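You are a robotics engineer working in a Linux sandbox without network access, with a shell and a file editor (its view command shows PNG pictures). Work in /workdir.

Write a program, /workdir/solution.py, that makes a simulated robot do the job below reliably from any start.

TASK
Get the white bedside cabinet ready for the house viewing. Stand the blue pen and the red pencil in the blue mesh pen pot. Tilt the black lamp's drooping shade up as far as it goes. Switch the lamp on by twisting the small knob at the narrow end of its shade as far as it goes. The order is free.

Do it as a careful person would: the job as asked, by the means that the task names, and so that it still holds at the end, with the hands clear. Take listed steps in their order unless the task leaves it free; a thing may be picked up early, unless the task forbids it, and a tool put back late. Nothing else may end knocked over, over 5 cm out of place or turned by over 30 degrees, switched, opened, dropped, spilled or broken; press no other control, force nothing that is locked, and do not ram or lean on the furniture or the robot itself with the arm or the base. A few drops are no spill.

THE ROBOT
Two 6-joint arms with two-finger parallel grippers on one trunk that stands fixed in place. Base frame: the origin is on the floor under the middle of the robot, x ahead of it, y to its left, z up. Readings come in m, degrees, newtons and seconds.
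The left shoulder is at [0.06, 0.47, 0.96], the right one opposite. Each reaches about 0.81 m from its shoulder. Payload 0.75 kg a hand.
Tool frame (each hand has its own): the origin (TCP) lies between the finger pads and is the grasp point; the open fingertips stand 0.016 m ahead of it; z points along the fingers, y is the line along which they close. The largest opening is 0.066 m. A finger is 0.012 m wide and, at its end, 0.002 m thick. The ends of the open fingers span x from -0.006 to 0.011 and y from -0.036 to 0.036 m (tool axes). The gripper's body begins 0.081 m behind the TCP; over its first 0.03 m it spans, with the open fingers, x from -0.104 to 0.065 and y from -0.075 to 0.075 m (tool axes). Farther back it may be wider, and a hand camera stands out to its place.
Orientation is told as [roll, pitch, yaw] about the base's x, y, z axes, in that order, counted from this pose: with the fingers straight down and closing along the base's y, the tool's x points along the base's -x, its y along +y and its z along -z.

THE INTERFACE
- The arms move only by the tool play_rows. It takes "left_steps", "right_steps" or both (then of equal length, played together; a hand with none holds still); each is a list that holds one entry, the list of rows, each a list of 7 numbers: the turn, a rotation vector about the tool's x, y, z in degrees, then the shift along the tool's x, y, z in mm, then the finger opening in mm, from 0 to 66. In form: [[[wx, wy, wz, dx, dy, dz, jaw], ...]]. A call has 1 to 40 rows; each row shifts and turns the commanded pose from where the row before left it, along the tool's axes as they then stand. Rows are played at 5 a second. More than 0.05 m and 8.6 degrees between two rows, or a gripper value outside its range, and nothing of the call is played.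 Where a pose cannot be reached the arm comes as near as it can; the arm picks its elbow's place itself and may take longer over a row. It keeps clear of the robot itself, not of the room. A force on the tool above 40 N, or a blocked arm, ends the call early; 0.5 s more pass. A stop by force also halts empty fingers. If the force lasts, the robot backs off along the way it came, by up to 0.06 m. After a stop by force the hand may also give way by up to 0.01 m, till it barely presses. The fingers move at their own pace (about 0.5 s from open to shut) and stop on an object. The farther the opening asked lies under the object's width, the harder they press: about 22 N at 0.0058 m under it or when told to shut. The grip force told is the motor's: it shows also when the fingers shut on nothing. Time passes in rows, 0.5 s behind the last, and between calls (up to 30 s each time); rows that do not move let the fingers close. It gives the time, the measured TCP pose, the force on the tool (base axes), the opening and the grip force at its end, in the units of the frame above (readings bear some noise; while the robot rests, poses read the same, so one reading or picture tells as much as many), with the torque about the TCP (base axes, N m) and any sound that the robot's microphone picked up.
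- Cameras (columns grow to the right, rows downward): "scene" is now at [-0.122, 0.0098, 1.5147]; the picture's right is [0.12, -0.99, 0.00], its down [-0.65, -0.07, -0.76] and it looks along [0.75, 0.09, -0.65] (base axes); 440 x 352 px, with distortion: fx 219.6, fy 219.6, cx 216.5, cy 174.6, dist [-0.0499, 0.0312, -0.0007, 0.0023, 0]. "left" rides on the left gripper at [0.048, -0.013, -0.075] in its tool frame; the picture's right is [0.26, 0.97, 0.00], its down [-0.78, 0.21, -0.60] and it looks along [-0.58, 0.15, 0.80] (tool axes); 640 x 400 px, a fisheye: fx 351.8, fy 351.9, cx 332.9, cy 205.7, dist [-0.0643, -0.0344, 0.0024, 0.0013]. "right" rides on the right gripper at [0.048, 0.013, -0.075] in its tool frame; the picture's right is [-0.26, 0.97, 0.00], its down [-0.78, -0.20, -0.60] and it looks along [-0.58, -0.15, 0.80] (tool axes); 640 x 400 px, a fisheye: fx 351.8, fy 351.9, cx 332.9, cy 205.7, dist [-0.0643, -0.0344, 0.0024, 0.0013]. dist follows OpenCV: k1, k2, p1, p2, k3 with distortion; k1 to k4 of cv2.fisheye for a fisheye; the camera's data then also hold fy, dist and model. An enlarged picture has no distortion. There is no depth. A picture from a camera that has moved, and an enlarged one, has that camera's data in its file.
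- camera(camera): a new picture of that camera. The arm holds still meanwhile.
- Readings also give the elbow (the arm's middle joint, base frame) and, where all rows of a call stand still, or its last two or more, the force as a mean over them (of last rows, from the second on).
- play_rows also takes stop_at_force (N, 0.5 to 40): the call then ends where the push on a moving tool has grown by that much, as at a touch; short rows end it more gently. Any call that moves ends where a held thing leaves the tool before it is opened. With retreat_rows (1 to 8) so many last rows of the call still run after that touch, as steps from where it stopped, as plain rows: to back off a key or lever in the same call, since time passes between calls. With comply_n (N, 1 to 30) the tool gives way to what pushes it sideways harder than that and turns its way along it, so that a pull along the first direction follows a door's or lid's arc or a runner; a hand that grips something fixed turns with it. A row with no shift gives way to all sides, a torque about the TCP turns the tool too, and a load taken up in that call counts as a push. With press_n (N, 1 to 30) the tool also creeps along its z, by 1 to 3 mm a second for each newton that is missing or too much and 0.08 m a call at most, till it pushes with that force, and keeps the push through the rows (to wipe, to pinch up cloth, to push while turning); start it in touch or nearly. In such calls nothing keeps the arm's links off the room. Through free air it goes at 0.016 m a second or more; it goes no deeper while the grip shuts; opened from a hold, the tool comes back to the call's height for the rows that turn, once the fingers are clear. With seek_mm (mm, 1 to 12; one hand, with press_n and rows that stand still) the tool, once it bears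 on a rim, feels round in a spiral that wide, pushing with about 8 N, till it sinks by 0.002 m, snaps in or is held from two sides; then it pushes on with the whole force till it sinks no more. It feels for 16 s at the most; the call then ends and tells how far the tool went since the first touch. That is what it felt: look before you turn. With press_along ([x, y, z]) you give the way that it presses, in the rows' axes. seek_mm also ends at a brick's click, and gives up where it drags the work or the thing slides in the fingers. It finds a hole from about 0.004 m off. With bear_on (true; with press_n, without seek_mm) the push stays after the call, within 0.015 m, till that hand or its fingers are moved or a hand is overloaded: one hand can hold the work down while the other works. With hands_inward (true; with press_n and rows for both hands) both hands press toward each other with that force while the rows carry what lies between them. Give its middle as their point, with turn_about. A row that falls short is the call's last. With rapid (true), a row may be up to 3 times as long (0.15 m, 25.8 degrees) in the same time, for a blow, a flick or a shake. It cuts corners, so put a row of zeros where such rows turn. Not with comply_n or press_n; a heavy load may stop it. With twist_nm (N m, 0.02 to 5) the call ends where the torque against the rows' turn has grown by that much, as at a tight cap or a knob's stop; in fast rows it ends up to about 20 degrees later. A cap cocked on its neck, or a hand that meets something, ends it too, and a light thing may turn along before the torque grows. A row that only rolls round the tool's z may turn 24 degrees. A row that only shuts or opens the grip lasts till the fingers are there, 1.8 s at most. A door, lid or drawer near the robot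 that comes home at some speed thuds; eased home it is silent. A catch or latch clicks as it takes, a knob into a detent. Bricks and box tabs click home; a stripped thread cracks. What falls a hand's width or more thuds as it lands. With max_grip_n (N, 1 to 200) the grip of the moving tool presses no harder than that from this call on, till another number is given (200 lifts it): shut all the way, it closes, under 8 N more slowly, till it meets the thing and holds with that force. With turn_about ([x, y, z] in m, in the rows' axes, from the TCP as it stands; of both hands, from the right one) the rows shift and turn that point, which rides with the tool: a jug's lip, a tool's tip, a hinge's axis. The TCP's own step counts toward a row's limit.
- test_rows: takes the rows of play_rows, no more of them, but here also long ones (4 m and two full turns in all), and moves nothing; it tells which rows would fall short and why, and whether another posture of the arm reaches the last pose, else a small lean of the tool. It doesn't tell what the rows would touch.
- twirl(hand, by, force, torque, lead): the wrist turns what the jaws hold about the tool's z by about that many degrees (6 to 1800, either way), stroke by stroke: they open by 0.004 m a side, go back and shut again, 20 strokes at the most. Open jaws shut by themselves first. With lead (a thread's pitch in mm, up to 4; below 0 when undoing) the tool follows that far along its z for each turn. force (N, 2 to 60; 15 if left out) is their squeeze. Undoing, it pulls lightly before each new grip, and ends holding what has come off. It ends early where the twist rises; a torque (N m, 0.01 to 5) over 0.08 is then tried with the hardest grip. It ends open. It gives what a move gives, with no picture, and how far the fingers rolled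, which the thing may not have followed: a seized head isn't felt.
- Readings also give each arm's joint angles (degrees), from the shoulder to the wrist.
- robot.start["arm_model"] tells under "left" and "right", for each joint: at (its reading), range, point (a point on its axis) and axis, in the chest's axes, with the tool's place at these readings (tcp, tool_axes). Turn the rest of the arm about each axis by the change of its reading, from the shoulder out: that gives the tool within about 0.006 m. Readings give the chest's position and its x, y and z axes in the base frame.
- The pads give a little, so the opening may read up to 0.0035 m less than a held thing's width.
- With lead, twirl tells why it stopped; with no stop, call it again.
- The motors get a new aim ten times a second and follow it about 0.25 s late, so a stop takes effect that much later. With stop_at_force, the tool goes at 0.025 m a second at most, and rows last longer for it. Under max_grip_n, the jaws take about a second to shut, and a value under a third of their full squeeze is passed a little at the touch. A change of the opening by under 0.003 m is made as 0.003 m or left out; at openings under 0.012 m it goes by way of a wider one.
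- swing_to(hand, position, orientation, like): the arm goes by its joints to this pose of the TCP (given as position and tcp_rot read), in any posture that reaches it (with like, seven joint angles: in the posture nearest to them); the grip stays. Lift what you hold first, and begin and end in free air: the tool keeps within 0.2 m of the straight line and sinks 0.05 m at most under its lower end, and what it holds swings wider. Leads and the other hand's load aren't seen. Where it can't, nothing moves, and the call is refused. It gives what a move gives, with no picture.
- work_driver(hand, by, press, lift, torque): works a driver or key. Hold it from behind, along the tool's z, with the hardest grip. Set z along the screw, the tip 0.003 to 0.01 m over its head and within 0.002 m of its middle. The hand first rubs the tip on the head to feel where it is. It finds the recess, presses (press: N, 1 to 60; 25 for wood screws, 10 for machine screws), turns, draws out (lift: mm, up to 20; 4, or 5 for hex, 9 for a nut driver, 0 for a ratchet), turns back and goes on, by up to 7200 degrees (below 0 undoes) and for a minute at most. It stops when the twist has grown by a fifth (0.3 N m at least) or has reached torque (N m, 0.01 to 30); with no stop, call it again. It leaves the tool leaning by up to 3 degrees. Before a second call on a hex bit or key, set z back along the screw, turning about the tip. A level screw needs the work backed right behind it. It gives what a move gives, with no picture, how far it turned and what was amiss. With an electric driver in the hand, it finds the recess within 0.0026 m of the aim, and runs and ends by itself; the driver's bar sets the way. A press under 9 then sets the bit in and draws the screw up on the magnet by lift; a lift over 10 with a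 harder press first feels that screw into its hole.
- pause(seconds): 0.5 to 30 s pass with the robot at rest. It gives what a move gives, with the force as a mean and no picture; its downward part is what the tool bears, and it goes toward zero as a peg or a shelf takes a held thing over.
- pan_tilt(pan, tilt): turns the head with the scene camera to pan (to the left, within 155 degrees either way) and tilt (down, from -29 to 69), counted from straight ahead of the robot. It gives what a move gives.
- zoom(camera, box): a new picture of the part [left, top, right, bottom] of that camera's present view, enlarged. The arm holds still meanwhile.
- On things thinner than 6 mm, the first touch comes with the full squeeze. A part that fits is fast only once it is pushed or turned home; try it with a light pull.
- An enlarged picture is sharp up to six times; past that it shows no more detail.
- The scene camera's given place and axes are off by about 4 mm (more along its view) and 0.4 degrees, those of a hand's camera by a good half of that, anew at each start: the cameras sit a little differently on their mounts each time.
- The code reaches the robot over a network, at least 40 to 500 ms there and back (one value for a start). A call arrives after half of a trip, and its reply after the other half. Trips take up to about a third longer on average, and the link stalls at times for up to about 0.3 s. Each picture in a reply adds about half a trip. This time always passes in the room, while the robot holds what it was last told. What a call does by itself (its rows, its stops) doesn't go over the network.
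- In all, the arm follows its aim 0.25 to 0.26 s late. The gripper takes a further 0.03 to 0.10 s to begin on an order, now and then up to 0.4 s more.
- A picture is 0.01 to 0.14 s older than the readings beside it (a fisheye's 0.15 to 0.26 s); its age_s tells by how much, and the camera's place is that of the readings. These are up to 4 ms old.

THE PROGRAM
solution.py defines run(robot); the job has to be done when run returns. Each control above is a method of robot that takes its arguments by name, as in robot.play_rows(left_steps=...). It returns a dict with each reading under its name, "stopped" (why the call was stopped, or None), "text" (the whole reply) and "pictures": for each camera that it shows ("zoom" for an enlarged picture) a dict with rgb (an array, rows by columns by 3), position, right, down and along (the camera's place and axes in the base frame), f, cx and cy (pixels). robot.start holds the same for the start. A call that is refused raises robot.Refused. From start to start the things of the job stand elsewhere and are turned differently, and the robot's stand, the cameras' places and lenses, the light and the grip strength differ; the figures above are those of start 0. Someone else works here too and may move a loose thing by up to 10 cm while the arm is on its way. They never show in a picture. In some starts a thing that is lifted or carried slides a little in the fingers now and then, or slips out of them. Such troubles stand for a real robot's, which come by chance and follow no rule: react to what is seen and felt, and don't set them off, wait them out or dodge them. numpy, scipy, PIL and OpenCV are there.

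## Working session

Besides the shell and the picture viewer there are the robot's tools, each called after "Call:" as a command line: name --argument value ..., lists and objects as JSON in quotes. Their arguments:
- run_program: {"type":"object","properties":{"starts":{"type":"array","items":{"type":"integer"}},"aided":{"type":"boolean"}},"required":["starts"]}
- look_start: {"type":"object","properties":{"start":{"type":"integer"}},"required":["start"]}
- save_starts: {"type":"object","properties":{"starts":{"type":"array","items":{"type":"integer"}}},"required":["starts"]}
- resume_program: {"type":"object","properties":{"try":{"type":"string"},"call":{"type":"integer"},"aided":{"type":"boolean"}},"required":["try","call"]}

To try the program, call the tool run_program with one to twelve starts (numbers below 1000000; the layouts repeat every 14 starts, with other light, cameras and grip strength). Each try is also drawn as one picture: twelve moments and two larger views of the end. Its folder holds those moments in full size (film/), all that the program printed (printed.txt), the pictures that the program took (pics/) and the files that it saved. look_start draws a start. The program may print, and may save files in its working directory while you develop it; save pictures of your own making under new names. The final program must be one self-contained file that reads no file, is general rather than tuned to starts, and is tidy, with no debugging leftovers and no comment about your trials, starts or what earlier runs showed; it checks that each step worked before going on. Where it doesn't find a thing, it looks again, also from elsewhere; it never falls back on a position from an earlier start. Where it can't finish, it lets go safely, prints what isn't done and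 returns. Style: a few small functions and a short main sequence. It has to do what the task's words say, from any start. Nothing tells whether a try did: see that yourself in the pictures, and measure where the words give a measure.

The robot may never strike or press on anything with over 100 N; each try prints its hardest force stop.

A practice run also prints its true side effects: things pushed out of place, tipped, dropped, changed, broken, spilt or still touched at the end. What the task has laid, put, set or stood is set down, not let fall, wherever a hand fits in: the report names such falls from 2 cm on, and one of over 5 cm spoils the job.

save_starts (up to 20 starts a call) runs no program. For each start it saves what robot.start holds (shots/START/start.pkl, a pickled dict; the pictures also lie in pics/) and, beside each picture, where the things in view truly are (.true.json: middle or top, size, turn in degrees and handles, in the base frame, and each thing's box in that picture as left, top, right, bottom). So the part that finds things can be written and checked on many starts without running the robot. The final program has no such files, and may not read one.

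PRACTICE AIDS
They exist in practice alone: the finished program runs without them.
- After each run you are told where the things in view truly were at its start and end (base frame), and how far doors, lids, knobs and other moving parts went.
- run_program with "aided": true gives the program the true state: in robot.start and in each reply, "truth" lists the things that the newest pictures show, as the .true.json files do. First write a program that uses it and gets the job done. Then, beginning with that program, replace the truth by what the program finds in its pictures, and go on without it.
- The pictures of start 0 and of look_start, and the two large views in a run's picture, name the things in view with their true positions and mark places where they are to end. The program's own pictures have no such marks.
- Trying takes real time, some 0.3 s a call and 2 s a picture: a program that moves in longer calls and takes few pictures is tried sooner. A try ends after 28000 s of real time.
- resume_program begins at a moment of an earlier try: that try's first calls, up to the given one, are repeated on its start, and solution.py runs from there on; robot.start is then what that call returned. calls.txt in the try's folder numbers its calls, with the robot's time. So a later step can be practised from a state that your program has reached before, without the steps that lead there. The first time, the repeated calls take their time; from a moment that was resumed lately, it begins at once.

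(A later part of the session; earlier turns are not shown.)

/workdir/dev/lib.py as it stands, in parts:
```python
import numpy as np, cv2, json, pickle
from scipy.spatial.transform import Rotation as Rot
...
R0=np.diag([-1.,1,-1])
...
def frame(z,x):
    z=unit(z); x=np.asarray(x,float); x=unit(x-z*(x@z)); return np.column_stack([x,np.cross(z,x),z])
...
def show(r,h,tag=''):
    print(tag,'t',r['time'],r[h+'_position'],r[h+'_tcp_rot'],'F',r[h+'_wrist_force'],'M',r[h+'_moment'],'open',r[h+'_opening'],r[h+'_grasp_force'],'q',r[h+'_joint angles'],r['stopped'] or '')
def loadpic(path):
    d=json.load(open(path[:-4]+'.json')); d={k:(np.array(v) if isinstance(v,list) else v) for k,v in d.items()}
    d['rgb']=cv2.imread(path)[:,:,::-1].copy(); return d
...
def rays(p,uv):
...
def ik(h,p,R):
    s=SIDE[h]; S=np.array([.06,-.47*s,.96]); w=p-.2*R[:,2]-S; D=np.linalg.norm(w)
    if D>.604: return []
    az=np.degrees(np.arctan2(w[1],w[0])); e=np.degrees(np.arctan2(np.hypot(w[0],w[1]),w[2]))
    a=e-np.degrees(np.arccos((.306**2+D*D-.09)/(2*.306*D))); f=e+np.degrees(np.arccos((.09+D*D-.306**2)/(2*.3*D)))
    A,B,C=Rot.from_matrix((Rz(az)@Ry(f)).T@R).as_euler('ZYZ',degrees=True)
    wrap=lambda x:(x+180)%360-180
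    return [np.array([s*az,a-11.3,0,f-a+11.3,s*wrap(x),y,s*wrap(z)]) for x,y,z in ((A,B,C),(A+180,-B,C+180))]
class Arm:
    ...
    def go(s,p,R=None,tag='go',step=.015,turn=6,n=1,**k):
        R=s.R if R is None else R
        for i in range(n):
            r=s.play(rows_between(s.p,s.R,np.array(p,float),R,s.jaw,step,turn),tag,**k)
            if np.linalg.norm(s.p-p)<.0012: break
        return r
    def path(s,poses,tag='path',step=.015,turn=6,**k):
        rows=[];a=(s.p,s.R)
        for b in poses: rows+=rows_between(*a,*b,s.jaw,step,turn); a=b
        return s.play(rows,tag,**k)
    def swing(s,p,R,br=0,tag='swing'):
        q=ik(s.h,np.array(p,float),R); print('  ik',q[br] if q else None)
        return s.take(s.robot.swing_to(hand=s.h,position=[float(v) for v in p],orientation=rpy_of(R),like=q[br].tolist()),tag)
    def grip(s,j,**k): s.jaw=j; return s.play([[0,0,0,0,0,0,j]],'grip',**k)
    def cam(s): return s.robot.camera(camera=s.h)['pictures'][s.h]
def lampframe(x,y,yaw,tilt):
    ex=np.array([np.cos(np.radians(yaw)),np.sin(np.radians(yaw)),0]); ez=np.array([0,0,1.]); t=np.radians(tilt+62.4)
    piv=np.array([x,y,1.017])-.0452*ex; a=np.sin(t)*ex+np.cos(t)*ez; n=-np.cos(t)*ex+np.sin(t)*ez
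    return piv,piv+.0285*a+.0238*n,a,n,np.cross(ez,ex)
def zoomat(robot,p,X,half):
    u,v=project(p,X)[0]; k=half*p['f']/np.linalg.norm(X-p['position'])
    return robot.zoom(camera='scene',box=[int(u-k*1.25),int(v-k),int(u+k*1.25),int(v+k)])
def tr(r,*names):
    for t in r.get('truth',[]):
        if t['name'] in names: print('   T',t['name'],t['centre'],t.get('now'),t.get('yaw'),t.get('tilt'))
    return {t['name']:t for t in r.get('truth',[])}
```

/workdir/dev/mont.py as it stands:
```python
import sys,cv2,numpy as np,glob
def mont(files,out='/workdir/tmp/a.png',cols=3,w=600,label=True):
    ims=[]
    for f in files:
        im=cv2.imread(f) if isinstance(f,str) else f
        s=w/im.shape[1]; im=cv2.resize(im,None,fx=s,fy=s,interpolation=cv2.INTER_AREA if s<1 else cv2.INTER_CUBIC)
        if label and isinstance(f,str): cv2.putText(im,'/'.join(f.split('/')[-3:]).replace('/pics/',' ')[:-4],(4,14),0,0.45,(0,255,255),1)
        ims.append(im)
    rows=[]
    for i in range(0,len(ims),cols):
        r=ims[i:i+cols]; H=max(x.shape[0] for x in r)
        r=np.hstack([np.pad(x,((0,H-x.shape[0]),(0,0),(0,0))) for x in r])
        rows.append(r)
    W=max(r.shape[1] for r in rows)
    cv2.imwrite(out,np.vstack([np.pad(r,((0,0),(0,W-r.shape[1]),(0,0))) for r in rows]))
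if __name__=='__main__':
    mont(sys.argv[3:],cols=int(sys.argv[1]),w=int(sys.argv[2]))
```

View /workdir/tmp/a.png

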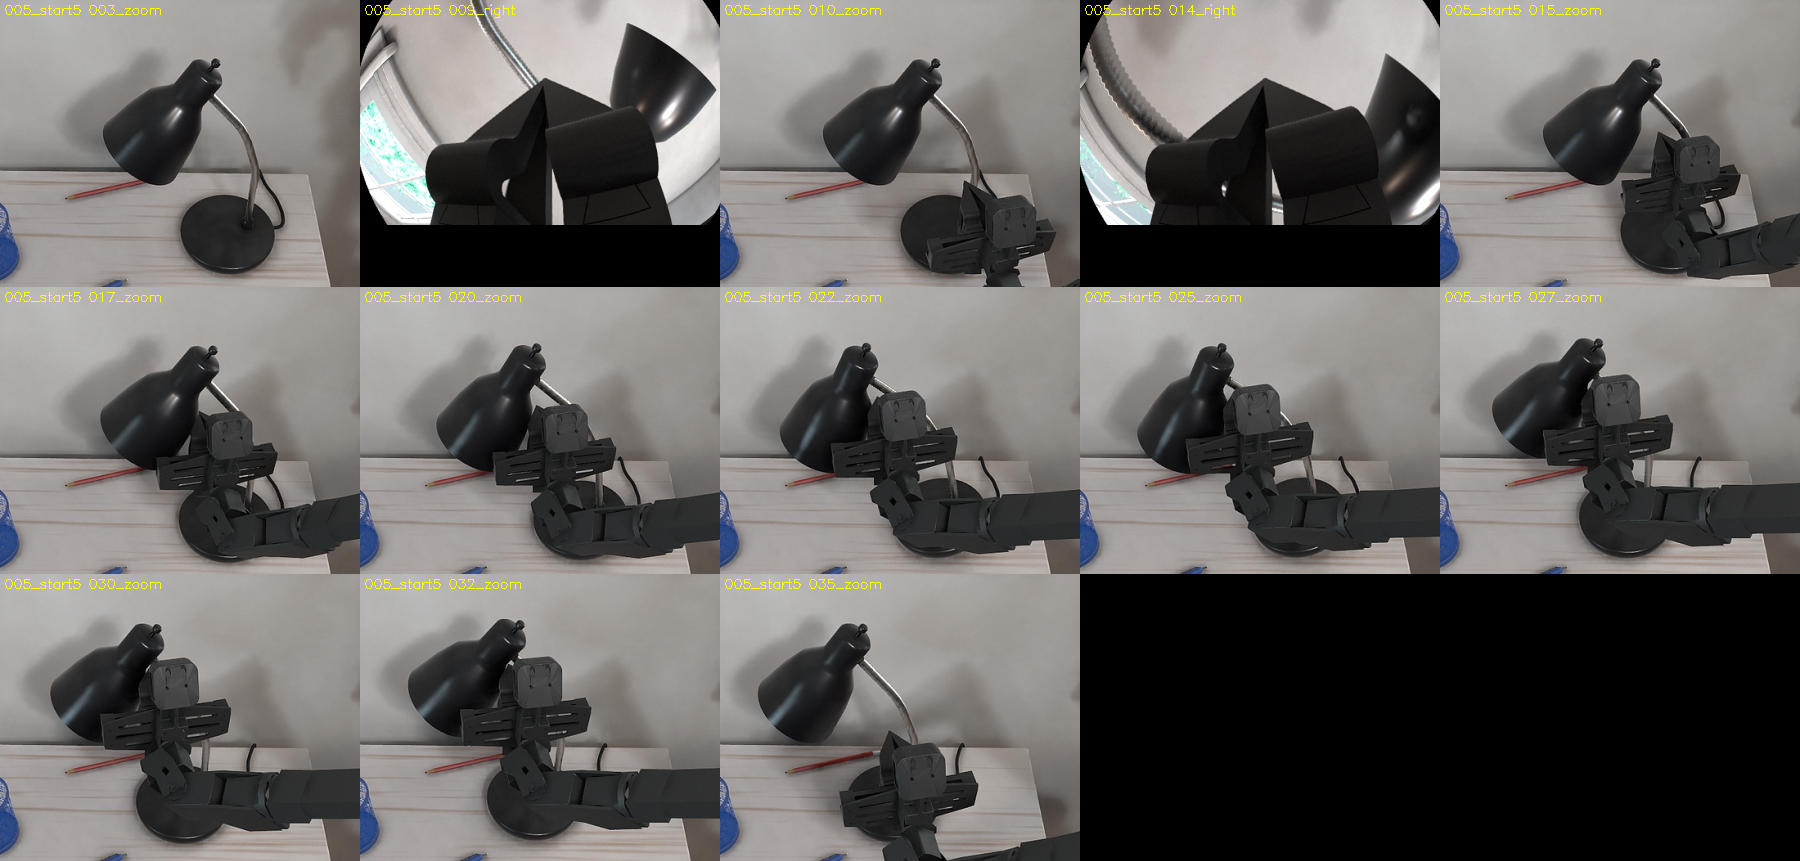

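```bash
cd /workdir/dev; cat > t3.py <<'EOF'
from lib import *
q=loadpic('/workdir/runs/003_start5/pics/001_zoom.png')
piv,cap,a,n,h=lampframe(.46,-.095,-82,-28); ex=np.cross(h,[0,0,1])
d=rays(q,[(207,23),(205,88),(240,120),(265,150),(280,185),(287,225),(281,260),(275,300),(268,320)])
X=q['position']+d*(((piv-q['position'])@h)/(d@h))[:,None]
print(np.column_stack([(X-[.46,-.095,0])@ex,X[:,2]]))
print((cap+.013*a-[.46,-.095,0])@ex,cap+.013*a)
EOF
python3 t3.py
```

```text
[[-0.0417  1.0629]
 [-0.0392  1.0087]
 [-0.0125  0.9771]
 [ 0.0084  0.9461]
 [ 0.0238  0.9088]
 [ 0.0346  0.8637]
 [ 0.0348  0.8226]
 [ 0.0357  0.7719]
 [ 0.0328  0.7454]]
-0.0413915706168885 [ 0.4542 -0.054   1.0647]
```

```bash
cd /workdir; sed -i 's/^import numpy as np, cv2, json, pickle/import numpy as np, cv2, json, pickle, warnings\nwarnings.simplefilter("ignore")/' dev/lib.py; cat > solution.py <<'EOF'
import sys; sys.path.insert(0,'/workdir/dev')
from lib import *
def run(robot):
    L,A=Arm(robot,'left'),Arm(robot,'right'); sc=robot.start['pictures']['scene']
    L.swing([0.28,0.35,1.12],R0)
    A.swing([0.28,-0.35,1.15],R0)
    def look():
        r=zoomat(robot,sc,np.array([.45,-.02,.93]),.19); return tr(r,'lamp shade','lamp switch','desk lamp')
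    lamp=(.46,-.095,-82)
    piv,cap,a,n,h=lampframe(*lamp,0); ez=np.array([0,0,1.]); ex=np.cross(h,ez)
    g=np.array([lamp[0],lamp[1],.86])+.034*ex
    RA=frame(-ex*np.cos(.4)-ez*np.sin(.4),-ez)
    A.swing(g-.1*RA[:,2],RA); A.cam()
    A.go(g-.05*RA[:,2],RA,n=2); A.cam()
    A.go(g,RA,n=2); A.cam()
    A.grip(0); look()
    L.grip(0)
    def under(t,gap):
        piv,cap,a,n,h=lampframe(*lamp,t)
        return cap-.12*a-(.051+gap)*n+.002*h
    R=frame(h,[0,0,-1])
    L.swing([0.36,0.15,0.98],R)
    L.path([(np.array([.36,-.0,.95]),R),(under(-28,.03)-.09*R[:,2],R)]); L.cam(); look()
    L.go(under(-28,.03),R,n=2); look()
    for t0,t1 in ((-28,-20),(-20,0),(0,20),(20,30),(30,35),(35,39),(39,43)):
        L.path([(under(t,.008),R) for t in np.linspace(t0,t1,6)],step=.006); show(L.r,'right'); look()
    L.go(under(35,.035),R,step=.005); look()
    L.go(under(35,.035)-.10*R[:,2],R); 
    A.grip(66)
    A.go(g-.1*RA[:,2],RA); look()
EOF
```

```text
(no output)
```

Call:
run_program --starts '[5]' --aided true

```text
start 5: the program ran to its end; ended at 67 s after 40 calls; force stops 1, the hardest at 40 N; side effects: none; picture: runs/006_start5/film.png
truly, at the start (base frame, m): pen middle [0.34, 0.121, 0.725], turned 119.0 degrees; pen pot middle [0.408, 0.267, 0.769], turned 179.0 degrees; pencil middle [0.557, 0.085, 0.724], turned 108.0 degrees; lamp shade middle [0.447, -0.001, 0.986], turned to -28.0 degrees (shut -30.0, open 35.0); lamp switch middle [0.454, -0.053, 1.063], turned to -0.0 degrees (shut 0.0, open 90.0); desk lamp middle [0.46, -0.095, 0.871], turned -82.0 degrees
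truly, at the end (base frame, m): pen middle [0.34, 0.121, 0.725], turned 119.0 degrees; pen pot middle [0.408, 0.267, 0.769], turned 179.0 degrees; pencil middle [0.557, 0.085, 0.724], turned 108.0 degrees; lamp shade middle [0.463, 0.006, 1.047], turned to 34.9 degrees (shut -30.0, open 35.0); lamp switch middle [0.474, -0.085, 1.036], turned to 0.0 degrees (shut 0.0, open 90.0); desk lamp middle [0.474, -0.089, 0.871], turned -83.0 degrees; lamp cord middle [0.608, -0.122, 0.503]
truly, parts that move: lamp shade turns from -30 (shut) to 35 (open) degrees: -28 at the start, -28.2 to 35 on the way, 34.9 at the end; lamp switch turns from 0 (shut) to 90 (open) degrees: -0 at the start, -0 to -0 on the way, 0 at the end
] F [-1.8, 2.1, 3.2] M [-0.08, -0.15, 0.0] open 0.0109 24.3 q [21.0, 41.8, 0.0, 91.7, 80.8, 65.5, -129.5] 
   T lamp shade [0.46, 0.005, 1.047] 35.0 None None
   T lamp switch [0.473, -0.086, 1.035] 0.0 None None
   T desk lamp [0.473, -0.089, 0.871] None -82.0 0
path t 52.7 [0.4432, 0.0467, 0.9904] [63.2, -89.0, -54.9] F [8.2, -19.2, -19.4] M [0.02, -0.26, -0.08] open 0.0 18.3 q [67.7, 39.3, 0.0, 83.4, -97.3, 77.9, 122.5] 
 t 52.7 [0.4651, -0.1229, 0.86] [-1.1, -67.1, 99.4] F [-3.1, 2.4, 3.3] M [-0.01, -0.08, 0.01] open 0.0109 24.5 q [20.9, 41.8, 0.0, 91.7, 80.9, 65.5, -129.4] 
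   T lamp shade [0.463, 0.004, 1.048] 35.0 None None
   T lamp switch [0.474, -0.087, 1.036] 0.0 None None
   T desk lamp [0.474, -0.089, 0.872] None -83.0 0
path t 55.1 [0.4424, 0.0466, 0.9905] [59.9, -88.7, -51.6] F [-0.5, 1.3, -0.4] M [0.0, 0.07, -0.24] open 0.0003 1.0 q [67.8, 39.2, 0.0, 83.5, -97.0, 77.9, 122.1] stopped in row 4 (left hand): the force on the tool passed its limit at 40 N (the readings are from after the stop); the commanded pose is now the measured one
 t 55.1 [0.4649, -0.1227, 0.86] [-0.9, -67.0, 99.3] F [-3.9, -1.3, -0.5] M [0.21, -0.01, 0.07] open 0.0109 24.1 q [21.0, 41.8, 0.0, 91.7, 80.9, 65.4, -129.3] stopped in row 4 (left hand): the force on the tool passed its limit at 40 N (the readings are from after the stop); the commanded pose is now the measured one
   T lamp shade [0.463, 0.005, 1.048] 35.0 None None
   T lamp switch [0.474, -0.086, 1.036] 0.0 None None
   T desk lamp [0.474, -0.089, 0.872] None -83.0 0
go t 57.8 [0.4425, 0.0462, 0.9766] [-103.2, -89.2, 111.2] F [1.8, -4.4, 4.8] M [-0.04, 0.38, -0.25] open 0.0 0.0 q [67.8, 41.0, 0.0, 83.9, -98.4, 78.4, 126.5] 
   T lamp shade [0.463, 0.006, 1.047] 35.0 None None
   T lamp switch [0.474, -0.085, 1.035] 0.0 None None
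   T desk lamp [0.474, -0.089, 0.871] None -83.0 0
go t 61.0 [0.3465, 0.0357, 0.9532] [90.1, -88.4, -82.0] F [4.5, -15.5, -5.7] M [-0.03, 0.16, -0.39] open 0.0 0.0 q [79.1, 41.1, 0.0, 89.2, -91.8, 87.9, 128.7] 
grip t 63.0 [0.4649, -0.1221, 0.8604] [-0.8, -67.2, 99.2] F [-2.0, 0.8, 1.3] M [-0.28, -0.15, -0.31] open 0.066 0.0 q [21.0, 41.8, 0.0, 91.6, 80.9, 65.5, -129.2] 
go t 65.7 [0.4775, -0.2187, 0.8879] [2.2, -67.2, 95.9] F [14.7, 3.5, -9.5] M [-0.15, -0.18, -0.39] open 0.066 0.0 q [8.8, 36.5, 0.0, 95.5, 73.0, 74.5, -128.7] 
   T lamp shade [0.463, 0.006, 1.047] 34.9 None None
   T lamp switch [0.474, -0.085, 1.036] 0.0 None None
   T desk lamp [0.474, -0.089, 0.871] None -83.0 0
```

```bash
cd /workdir; sed -n 5,62p runs/006_start5/printed.txt | grep -v switch | cut -c1-140 | head -44; python3 dev/mont.py 6 320 $(ls runs/006_start5/pics/*.png | tail -n +4)
```

```text
  ik [   8.6854   34.8235    0.       95.7847   72.6088   74.8213 -128.1344]
swing t 6.9 [0.4756, -0.2194, 0.8964] [1.2, -66.7, 97.5] F [0.5, -0.5, 4.2] M [0.11, 0.19, 0.4] open 0.066 0.1 q [8.9, 35.2, 0.0, 95.5, 72.0
go t 9.4 [0.4702, -0.1769, 0.8776] [1.2, -66.9, 96.6] F [-11.4, -4.9, 4.8] M [0.09, 0.14, 0.38] open 0.066 0.0 q [14.3, 37.7, 0.0, 95.4, 76.
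go t 10.6 [0.4712, -0.175, 0.8776] [-0.2, -67.2, 98.0] F [-15.3, -4.9, 4.5] M [-0.08, 0.03, 0.12] open 0.066 0.1 q [14.5, 37.9, 0.0, 95.2, 7
go t 13.2 [0.4632, -0.1295, 0.8603] [-0.1, -67.3, 98.1] F [-14.7, -7.0, 5.1] M [0.14, 0.18, 0.35] open 0.066 0.1 q [20.2, 41.1, 0.0, 93.1, 8
go t 14.4 [0.4661, -0.1282, 0.8609] [-0.5, -66.9, 98.5] F [-15.2, -7.0, 4.4] M [0.32, 0.16, 0.24] open 0.066 0.1 q [20.3, 41.3, 0.0, 92.2, 8
grip t 16.9 [0.466, -0.1277, 0.8596] [-1.7, -66.8, 100.2] F [-5.9, -5.1, 4.6] M [0.16, -0.06, 0.46] open 0.0109 24.3 q [20.4, 41.6, 0.0, 91.
   T lamp shade [0.449, -0.003, 0.986] -28.0 None None
   T desk lamp [0.472, -0.095, 0.871] None -76.0 0
grip t 19.2 [0.2816, 0.3495, 1.1133] [0.7, 1.2, 0.1] F [4.4, -0.7, -1.5] M [-0.04, 0.15, -0.07] open 0.0 18.1 q [28.5, -18.5, 0.0, 98.9, 0.0
  ik [ 73.6647  23.0975   0.     117.7052 -96.4778  84.7434 141.1004]
swing t 22.3 [0.3611, 0.1517, 0.9789] [4.2, -89.5, 4.4] F [1.8, -3.1, 4.0] M [0.05, -0.2, 0.33] open 0.0 18.6 q [73.4, 23.1, 0.0, 117.4, -95
path t 26.6 [0.3651, -0.0555, 0.9013] [84.0, -88.9, -76.4] F [-3.8, 27.5, 6.7] M [-0.04, 0.0, -0.36] open 0.0 18.3 q [79.0, 63.8, 0.0, 53.4,
   T lamp shade [0.449, -0.003, 0.986] -28.2 None None
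   T desk lamp [0.472, -0.095, 0.871] None -76.0 0
go t 30.4 [0.4513, -0.0474, 0.9083] [-73.3, -89.8, 81.4] F [-12.1, 29.2, 7.2] M [-0.06, 0.01, 0.4] open 0.0 18.5 q [70.5, 67.6, 0.0, 44.1, -
go t 31.6 [0.4551, -0.0466, 0.9085] [-80.9, -89.8, 89.0] F [-5.2, 8.5, 4.1] M [-0.06, 0.05, 0.37] open 0.0 18.0 q [70.1, 67.7, 0.0, 43.9, -9
   T lamp shade [0.449, -0.003, 0.986] -28.2 None None
   T desk lamp [0.472, -0.095, 0.871] None -76.0 0
path t 35.1 [0.4478, -0.0182, 0.9001] [80.3, -87.3, -73.1] F [8.9, -30.0, -13.1] M [0.06, 0.02, 0.17] open 0.0 17.3 q [69.7, 60.4, 0.0, 60.7
 t 35.1 [0.4653, -0.1258, 0.8596] [-2.1, -66.9, 100.7] F [-3.6, -2.2, 3.2] M [0.06, -0.1, 0.33] open 0.0109 24.1 q [20.6, 41.7, 0.0, 91.8, 8
   T lamp shade [0.45, 0.002, 0.99] -23.4 None None
   T desk lamp [0.471, -0.093, 0.871] None -77.0 0
path t 39.8 [0.4447, 0.0139, 0.9435] [71.7, -89.9, -64.0] F [7.3, -26.6, -11.6] M [0.02, -0.02, 0.24] open 0.0 18.3 q [68.9, 49.6, 0.0, 73.9
 t 39.8 [0.4644, -0.1234, 0.8598] [-1.9, -66.9, 100.4] F [-3.2, 1.4, 2.8] M [-0.04, -0.13, 0.22] open 0.0109 23.9 q [20.9, 41.7, 0.0, 91.8, 
   T lamp shade [0.454, 0.012, 1.017] 4.3 None None
   T desk lamp [0.472, -0.09, 0.871] None -80.0 0
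path t 43.8 [0.4432, 0.0352, 0.9688] [-39.1, -89.5, 47.1] F [6.4, -25.3, -11.5] M [0.05, -0.16, 0.47] open 0.0 18.7 q [68.2, 43.4, 0.0, 80.4
 t 43.8 [0.4644, -0.1229, 0.8598] [-1.6, -67.0, 100.1] F [-2.0, 2.5, 2.2] M [0.02, -0.05, 0.24] open 0.0109 23.8 q [21.0, 41.7, 0.0, 91.8, 8
   T lamp shade [0.457, 0.01, 1.036] 23.1 None None
   T desk lamp [0.473, -0.089, 0.871] None -81.0 0
path t 46.9 [0.4437, 0.0438, 0.9859] [-103.9, -89.6, 112.2] F [8.0, -23.6, -11.6] M [-0.03, -0.22, 0.32] open 0.0 17.3 q [67.7, 40.5, 0.0, 8
 t 46.9 [0.4646, -0.123, 0.8597] [-1.4, -67.0, 99.9] F [-2.6, 2.6, 3.1] M [0.08, -0.09, 0.18] open 0.0109 23.7 q [21.0, 41.7, 0.0, 91.7, 80.
   T lamp shade [0.46, 0.006, 1.046] 33.7 None None
   T desk lamp [0.473, -0.089, 0.871] None -82.0 0
path t 49.8 [0.444, 0.0447, 0.9883] [78.3, -89.4, -70.2] F [9.0, -24.3, -14.4] M [0.01, -0.14, -0.15] open 0.0 18.3 q [67.7, 40.0, 0.0, 82.9
 t 49.8 [0.4648, -0.123, 0.8597] [-1.3, -67.0, 99.8] F [-1.8, 2.1, 3.2] M [-0.08, -0.15, 0.0] open 0.0109 24.3 q [21.0, 41.8, 0.0, 91.7, 80.
   T lamp shade [0.46, 0.005, 1.047] 35.0 None None
   T desk lamp [0.473, -0.089, 0.871] None -82.0 0
path t 52.7 [0.4432, 0.0467, 0.9904] [63.2, -89.0, -54.9] F [8.2, -19.2, -19.4] M [0.02, -0.26, -0.08] open 0.0 18.3 q [67.7, 39.3, 0.0, 83.
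 t 52.7 [0.4651, -0.1229, 0.86] [-1.1, -67.1, 99.4] F [-3.1, 2.4, 3.3] M [-0.01, -0.08, 0.01] open 0.0109 24.5 q [20.9, 41.8, 0.0, 91.7, 80.
   T lamp shade [0.463, 0.004, 1.048] 35.0 None None
   T desk lamp [0.474, -0.089, 0.872] None -83.0 0
path t 55.1 [0.4424, 0.0466, 0.9905] [59.9, -88.7, -51.6] F [-0.5, 1.3, -0.4] M [0.0, 0.07, -0.24] open 0.0003 1.0 q [67.8, 39.2, 0.0, 83.5,
```

View /workdir/tmp/a.png

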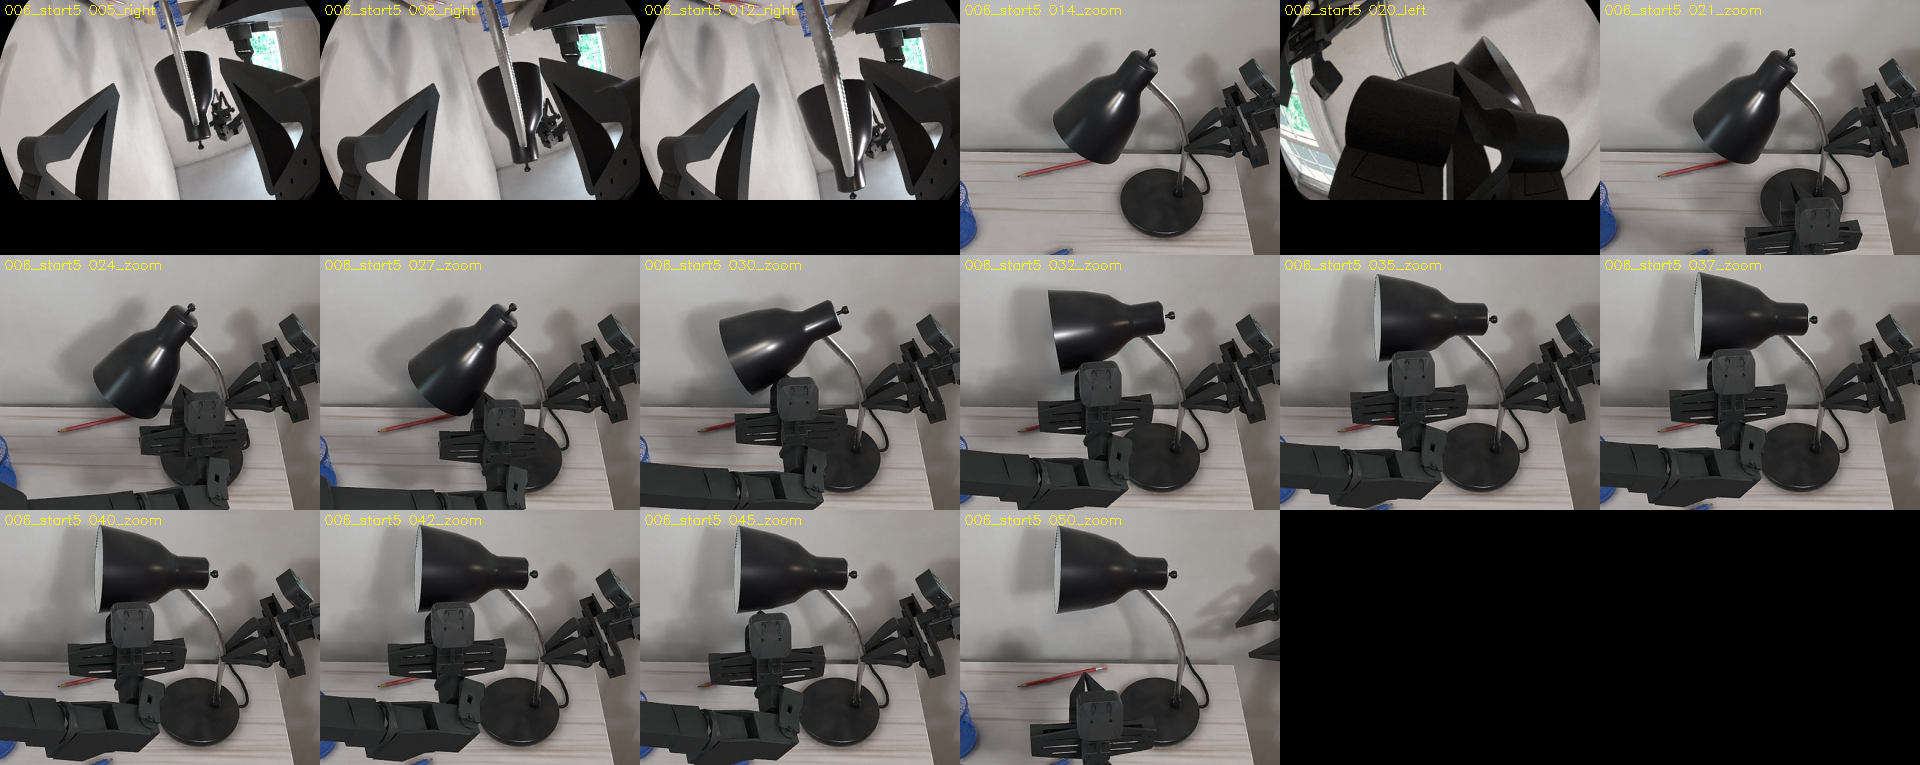

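```bash
cd /workdir; tail -3 runs/006_start5/calls.txt; cat > solution.py <<'EOF'
import sys; sys.path.insert(0,'/workdir/dev')
from lib import *
def run(robot):
    sc=loadpic('/workdir/runs/006_start5/pics/000_scene.png')
    r=robot.pause(seconds=.5); robot.start.update(r)
    L,A=Arm(robot,'left'),Arm(robot,'right')
    def look():
        r=zoomat(robot,sc,np.array([.45,-.02,.97]),.19); return tr(r,'lamp shade','lamp switch','desk lamp')
    L.go([.33,.2,1.0]); L.swing([0.28,0.38,1.12],R0)
    lamp=(.474,-.089,-83)
    piv,cap,a,n,h=lampframe(*lamp,35)
    for x in (-n,h,n):
        print(ik('right',cap+.08*a,frame(-a,x)))
    R=frame(-a,-n)
    A.go(cap+.11*a,R,n=2); A.cam(); look()
    A.go(cap+.06*a,R,n=2); A.cam(); robot.zoom(camera='right',box=[200,0,480,280])
    A.go(cap+.045*a,R,n=2); A.cam(); look()
    R=frame(-a,h)
    A.go(cap+.06*a,R,n=2); A.cam(); look()
    R=frame(-a,-h)
    A.go(cap+.06*a,frame(-a,-n));A.go(cap+.06*a,R,n=2); A.cam(); look()
EOF
```

```text
38 63.0 s play_rows
39 65.7 s play_rows
40 66.2 s zoom
```

Call:
resume_program --try "006_start5" --call 40 --aided true

```text
start 5: the program ran to its end; ended at 104 s after 24 calls; force stops 1, the hardest at 40 N; side effects: none; picture: runs/007_start5/film.png
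truly, at the start (base frame, m): pen middle [0.34, 0.121, 0.725], turned 119.0 degrees; pen pot middle [0.408, 0.267, 0.769], turned 179.0 degrees; pencil middle [0.557, 0.085, 0.724], turned 108.0 degrees; lamp shade middle [0.447, -0.001, 0.986], turned to -28.0 degrees (shut -30.0, open 35.0); lamp switch middle [0.454, -0.053, 1.063], turned to -0.0 degrees (shut 0.0, open 90.0); desk lamp middle [0.46, -0.095, 0.871], turned -82.0 degrees
truly, at the end (base frame, m): pen middle [0.34, 0.121, 0.725], turned 119.0 degrees; pen pot middle [0.408, 0.267, 0.769], turned 179.0 degrees; pencil middle [0.557, 0.085, 0.724], turned 108.0 degrees; lamp shade middle [0.463, 0.006, 1.047], turned to 34.9 degrees (shut -30.0, open 35.0); lamp switch middle [0.474, -0.085, 1.036], turned to 0.0 degrees (shut 0.0, open 90.0); desk lamp middle [0.474, -0.089, 0.871], turned -83.0 degrees
truly, parts that move: lamp shade turns from -30 (shut) to 35 (open) degrees: -28 at the start, -28.2 to 35 on the way, 34.9 at the end; lamp switch turns from 0 (shut) to 90 (open) degrees: -0 at the start, -0 to -0 on the way, 0 at the end
  14.9551,   34.0255,    0.    ,   91.4893,  -79.3571,  -87.8857, -126.2269])]
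go t 77.4 [0.4854, -0.187, 1.0164] [171.2, -83.2, -74.4] F [-2.5, 0.4, -8.6] M [-0.37, 0.0, -0.25] open 0.066 0.2 q [10.9, 34.2, 0.0, 93.0, 97.8, 90.8, -126.4] 
go t 78.6 [0.4857, -0.1832, 1.0228] [177.7, -82.3, -80.9] F [-1.1, 0.4, -9.0] M [-0.28, 0.01, -0.05] open 0.066 0.1 q [11.4, 34.0, 0.0, 92.6, 98.9, 90.9, -126.6] 
   T lamp shade [0.463, 0.006, 1.047] 34.9 None None
   T lamp switch [0.474, -0.085, 1.036] 0.0 None None
   T desk lamp [0.474, -0.089, 0.871] None -83.0 0
go t 81.8 [0.4764, -0.1345, 1.0308] [-175.8, -82.5, -86.7] F [-1.9, -1.3, -7.2] M [0.15, -0.1, 0.4] open 0.066 0.1 q [17.5, 34.0, 0.0, 90.7, 101.8, 86.1, -126.3] 
go t 83.0 [0.4793, -0.1336, 1.0334] [-173.4, -82.6, -89.4] F [-7.0, -3.4, -5.1] M [0.14, -0.08, 0.36] open 0.066 0.1 q [17.5, 33.9, 0.0, 90.0, 101.8, 85.7, -125.9] 
go t 85.6 [0.4774, -0.1205, 1.0341] [-177.3, -82.7, -86.0] F [-6.3, -1.9, -3.5] M [0.12, -0.12, 0.38] open 0.066 0.1 q [19.1, 33.9, 0.0, 89.9, 103.0, 83.8, -125.7] 
go t 86.8 [0.4784, -0.12, 1.0358] [-177.9, -82.7, -85.4] F [-11.7, -4.3, -0.1] M [0.03, -0.06, 0.16] open 0.066 0.0 q [19.1, 33.9, 0.0, 89.5, 103.0, 83.8, -125.2] 
   T lamp shade [0.463, 0.006, 1.047] 34.9 None None
   T lamp switch [0.474, -0.085, 1.036] 0.0 None None
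   T desk lamp [0.474, -0.089, 0.871] None -83.0 0
go t 91.1 [0.4802, -0.1246, 1.0405] [-99.6, -38.5, -166.6] F [-16.0, -2.4, 3.2] M [-0.14, 0.1, -0.45] open 0.066 0.0 q [18.5, 33.9, 0.0, 88.7, 102.4, 84.7, -175.0] 
go t 92.3 [0.4803, -0.1246, 1.0406] [-99.6, -38.4, -166.6] F [-12.6, -2.9, 2.4] M [-0.15, 0.09, -0.42] open 0.066 0.1 q [18.5, 33.9, 0.0, 88.6, 102.4, 84.7, -175.0] 
   T lamp shade [0.463, 0.006, 1.047] 34.9 None None
   T lamp switch [0.474, -0.085, 1.036] 0.0 None None
   T desk lamp [0.474, -0.089, 0.871] None -83.0 0
go t 96.6 [0.4814, -0.134, 1.0329] [-169.8, -82.3, -93.2] F [-3.8, 0.2, 4.8] M [-0.17, 0.02, -0.42] open 0.066 0.1 q [17.3, 34.3, 0.0, 89.6, 101.9, 85.8, -126.5] 
go t 100.8 [0.4801, -0.1355, 1.0286] [97.4, -0.1, 7.0] F [5.8, 0.7, 2.8] M [0.01, -0.03, 0.13] open 0.066 0.1 q [17.3, 34.4, 0.0, 90.3, 101.9, 85.9, -36.0] 
go t 102.0 [0.4798, -0.1353, 1.0282] [97.4, 0.6, 7.1] F [3.7, -0.6, 2.7] M [0.04, -0.05, 0.18] open 0.066 0.1 q [17.3, 34.4, 0.0, 90.4, 101.9, 85.9, -35.3] 
   T lamp shade [0.463, 0.006, 1.047] 34.9 None None
   T lamp switch [0.474, -0.085, 1.036] 0.0 None None
   T desk lamp [0.474, -0.089, 0.871] None -83.0 0
```

```bash
cd /workdir; python3 dev/mont.py 3 600 runs/006_start5/pics/008_right.png $(ls runs/007_start5/pics/*_right.png | tail -n 5) $(ls runs/007_start5/pics/*_zoom.png | tail -n 4 | sed -n '1p;2p;4p')
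```

```text
(no output)
```

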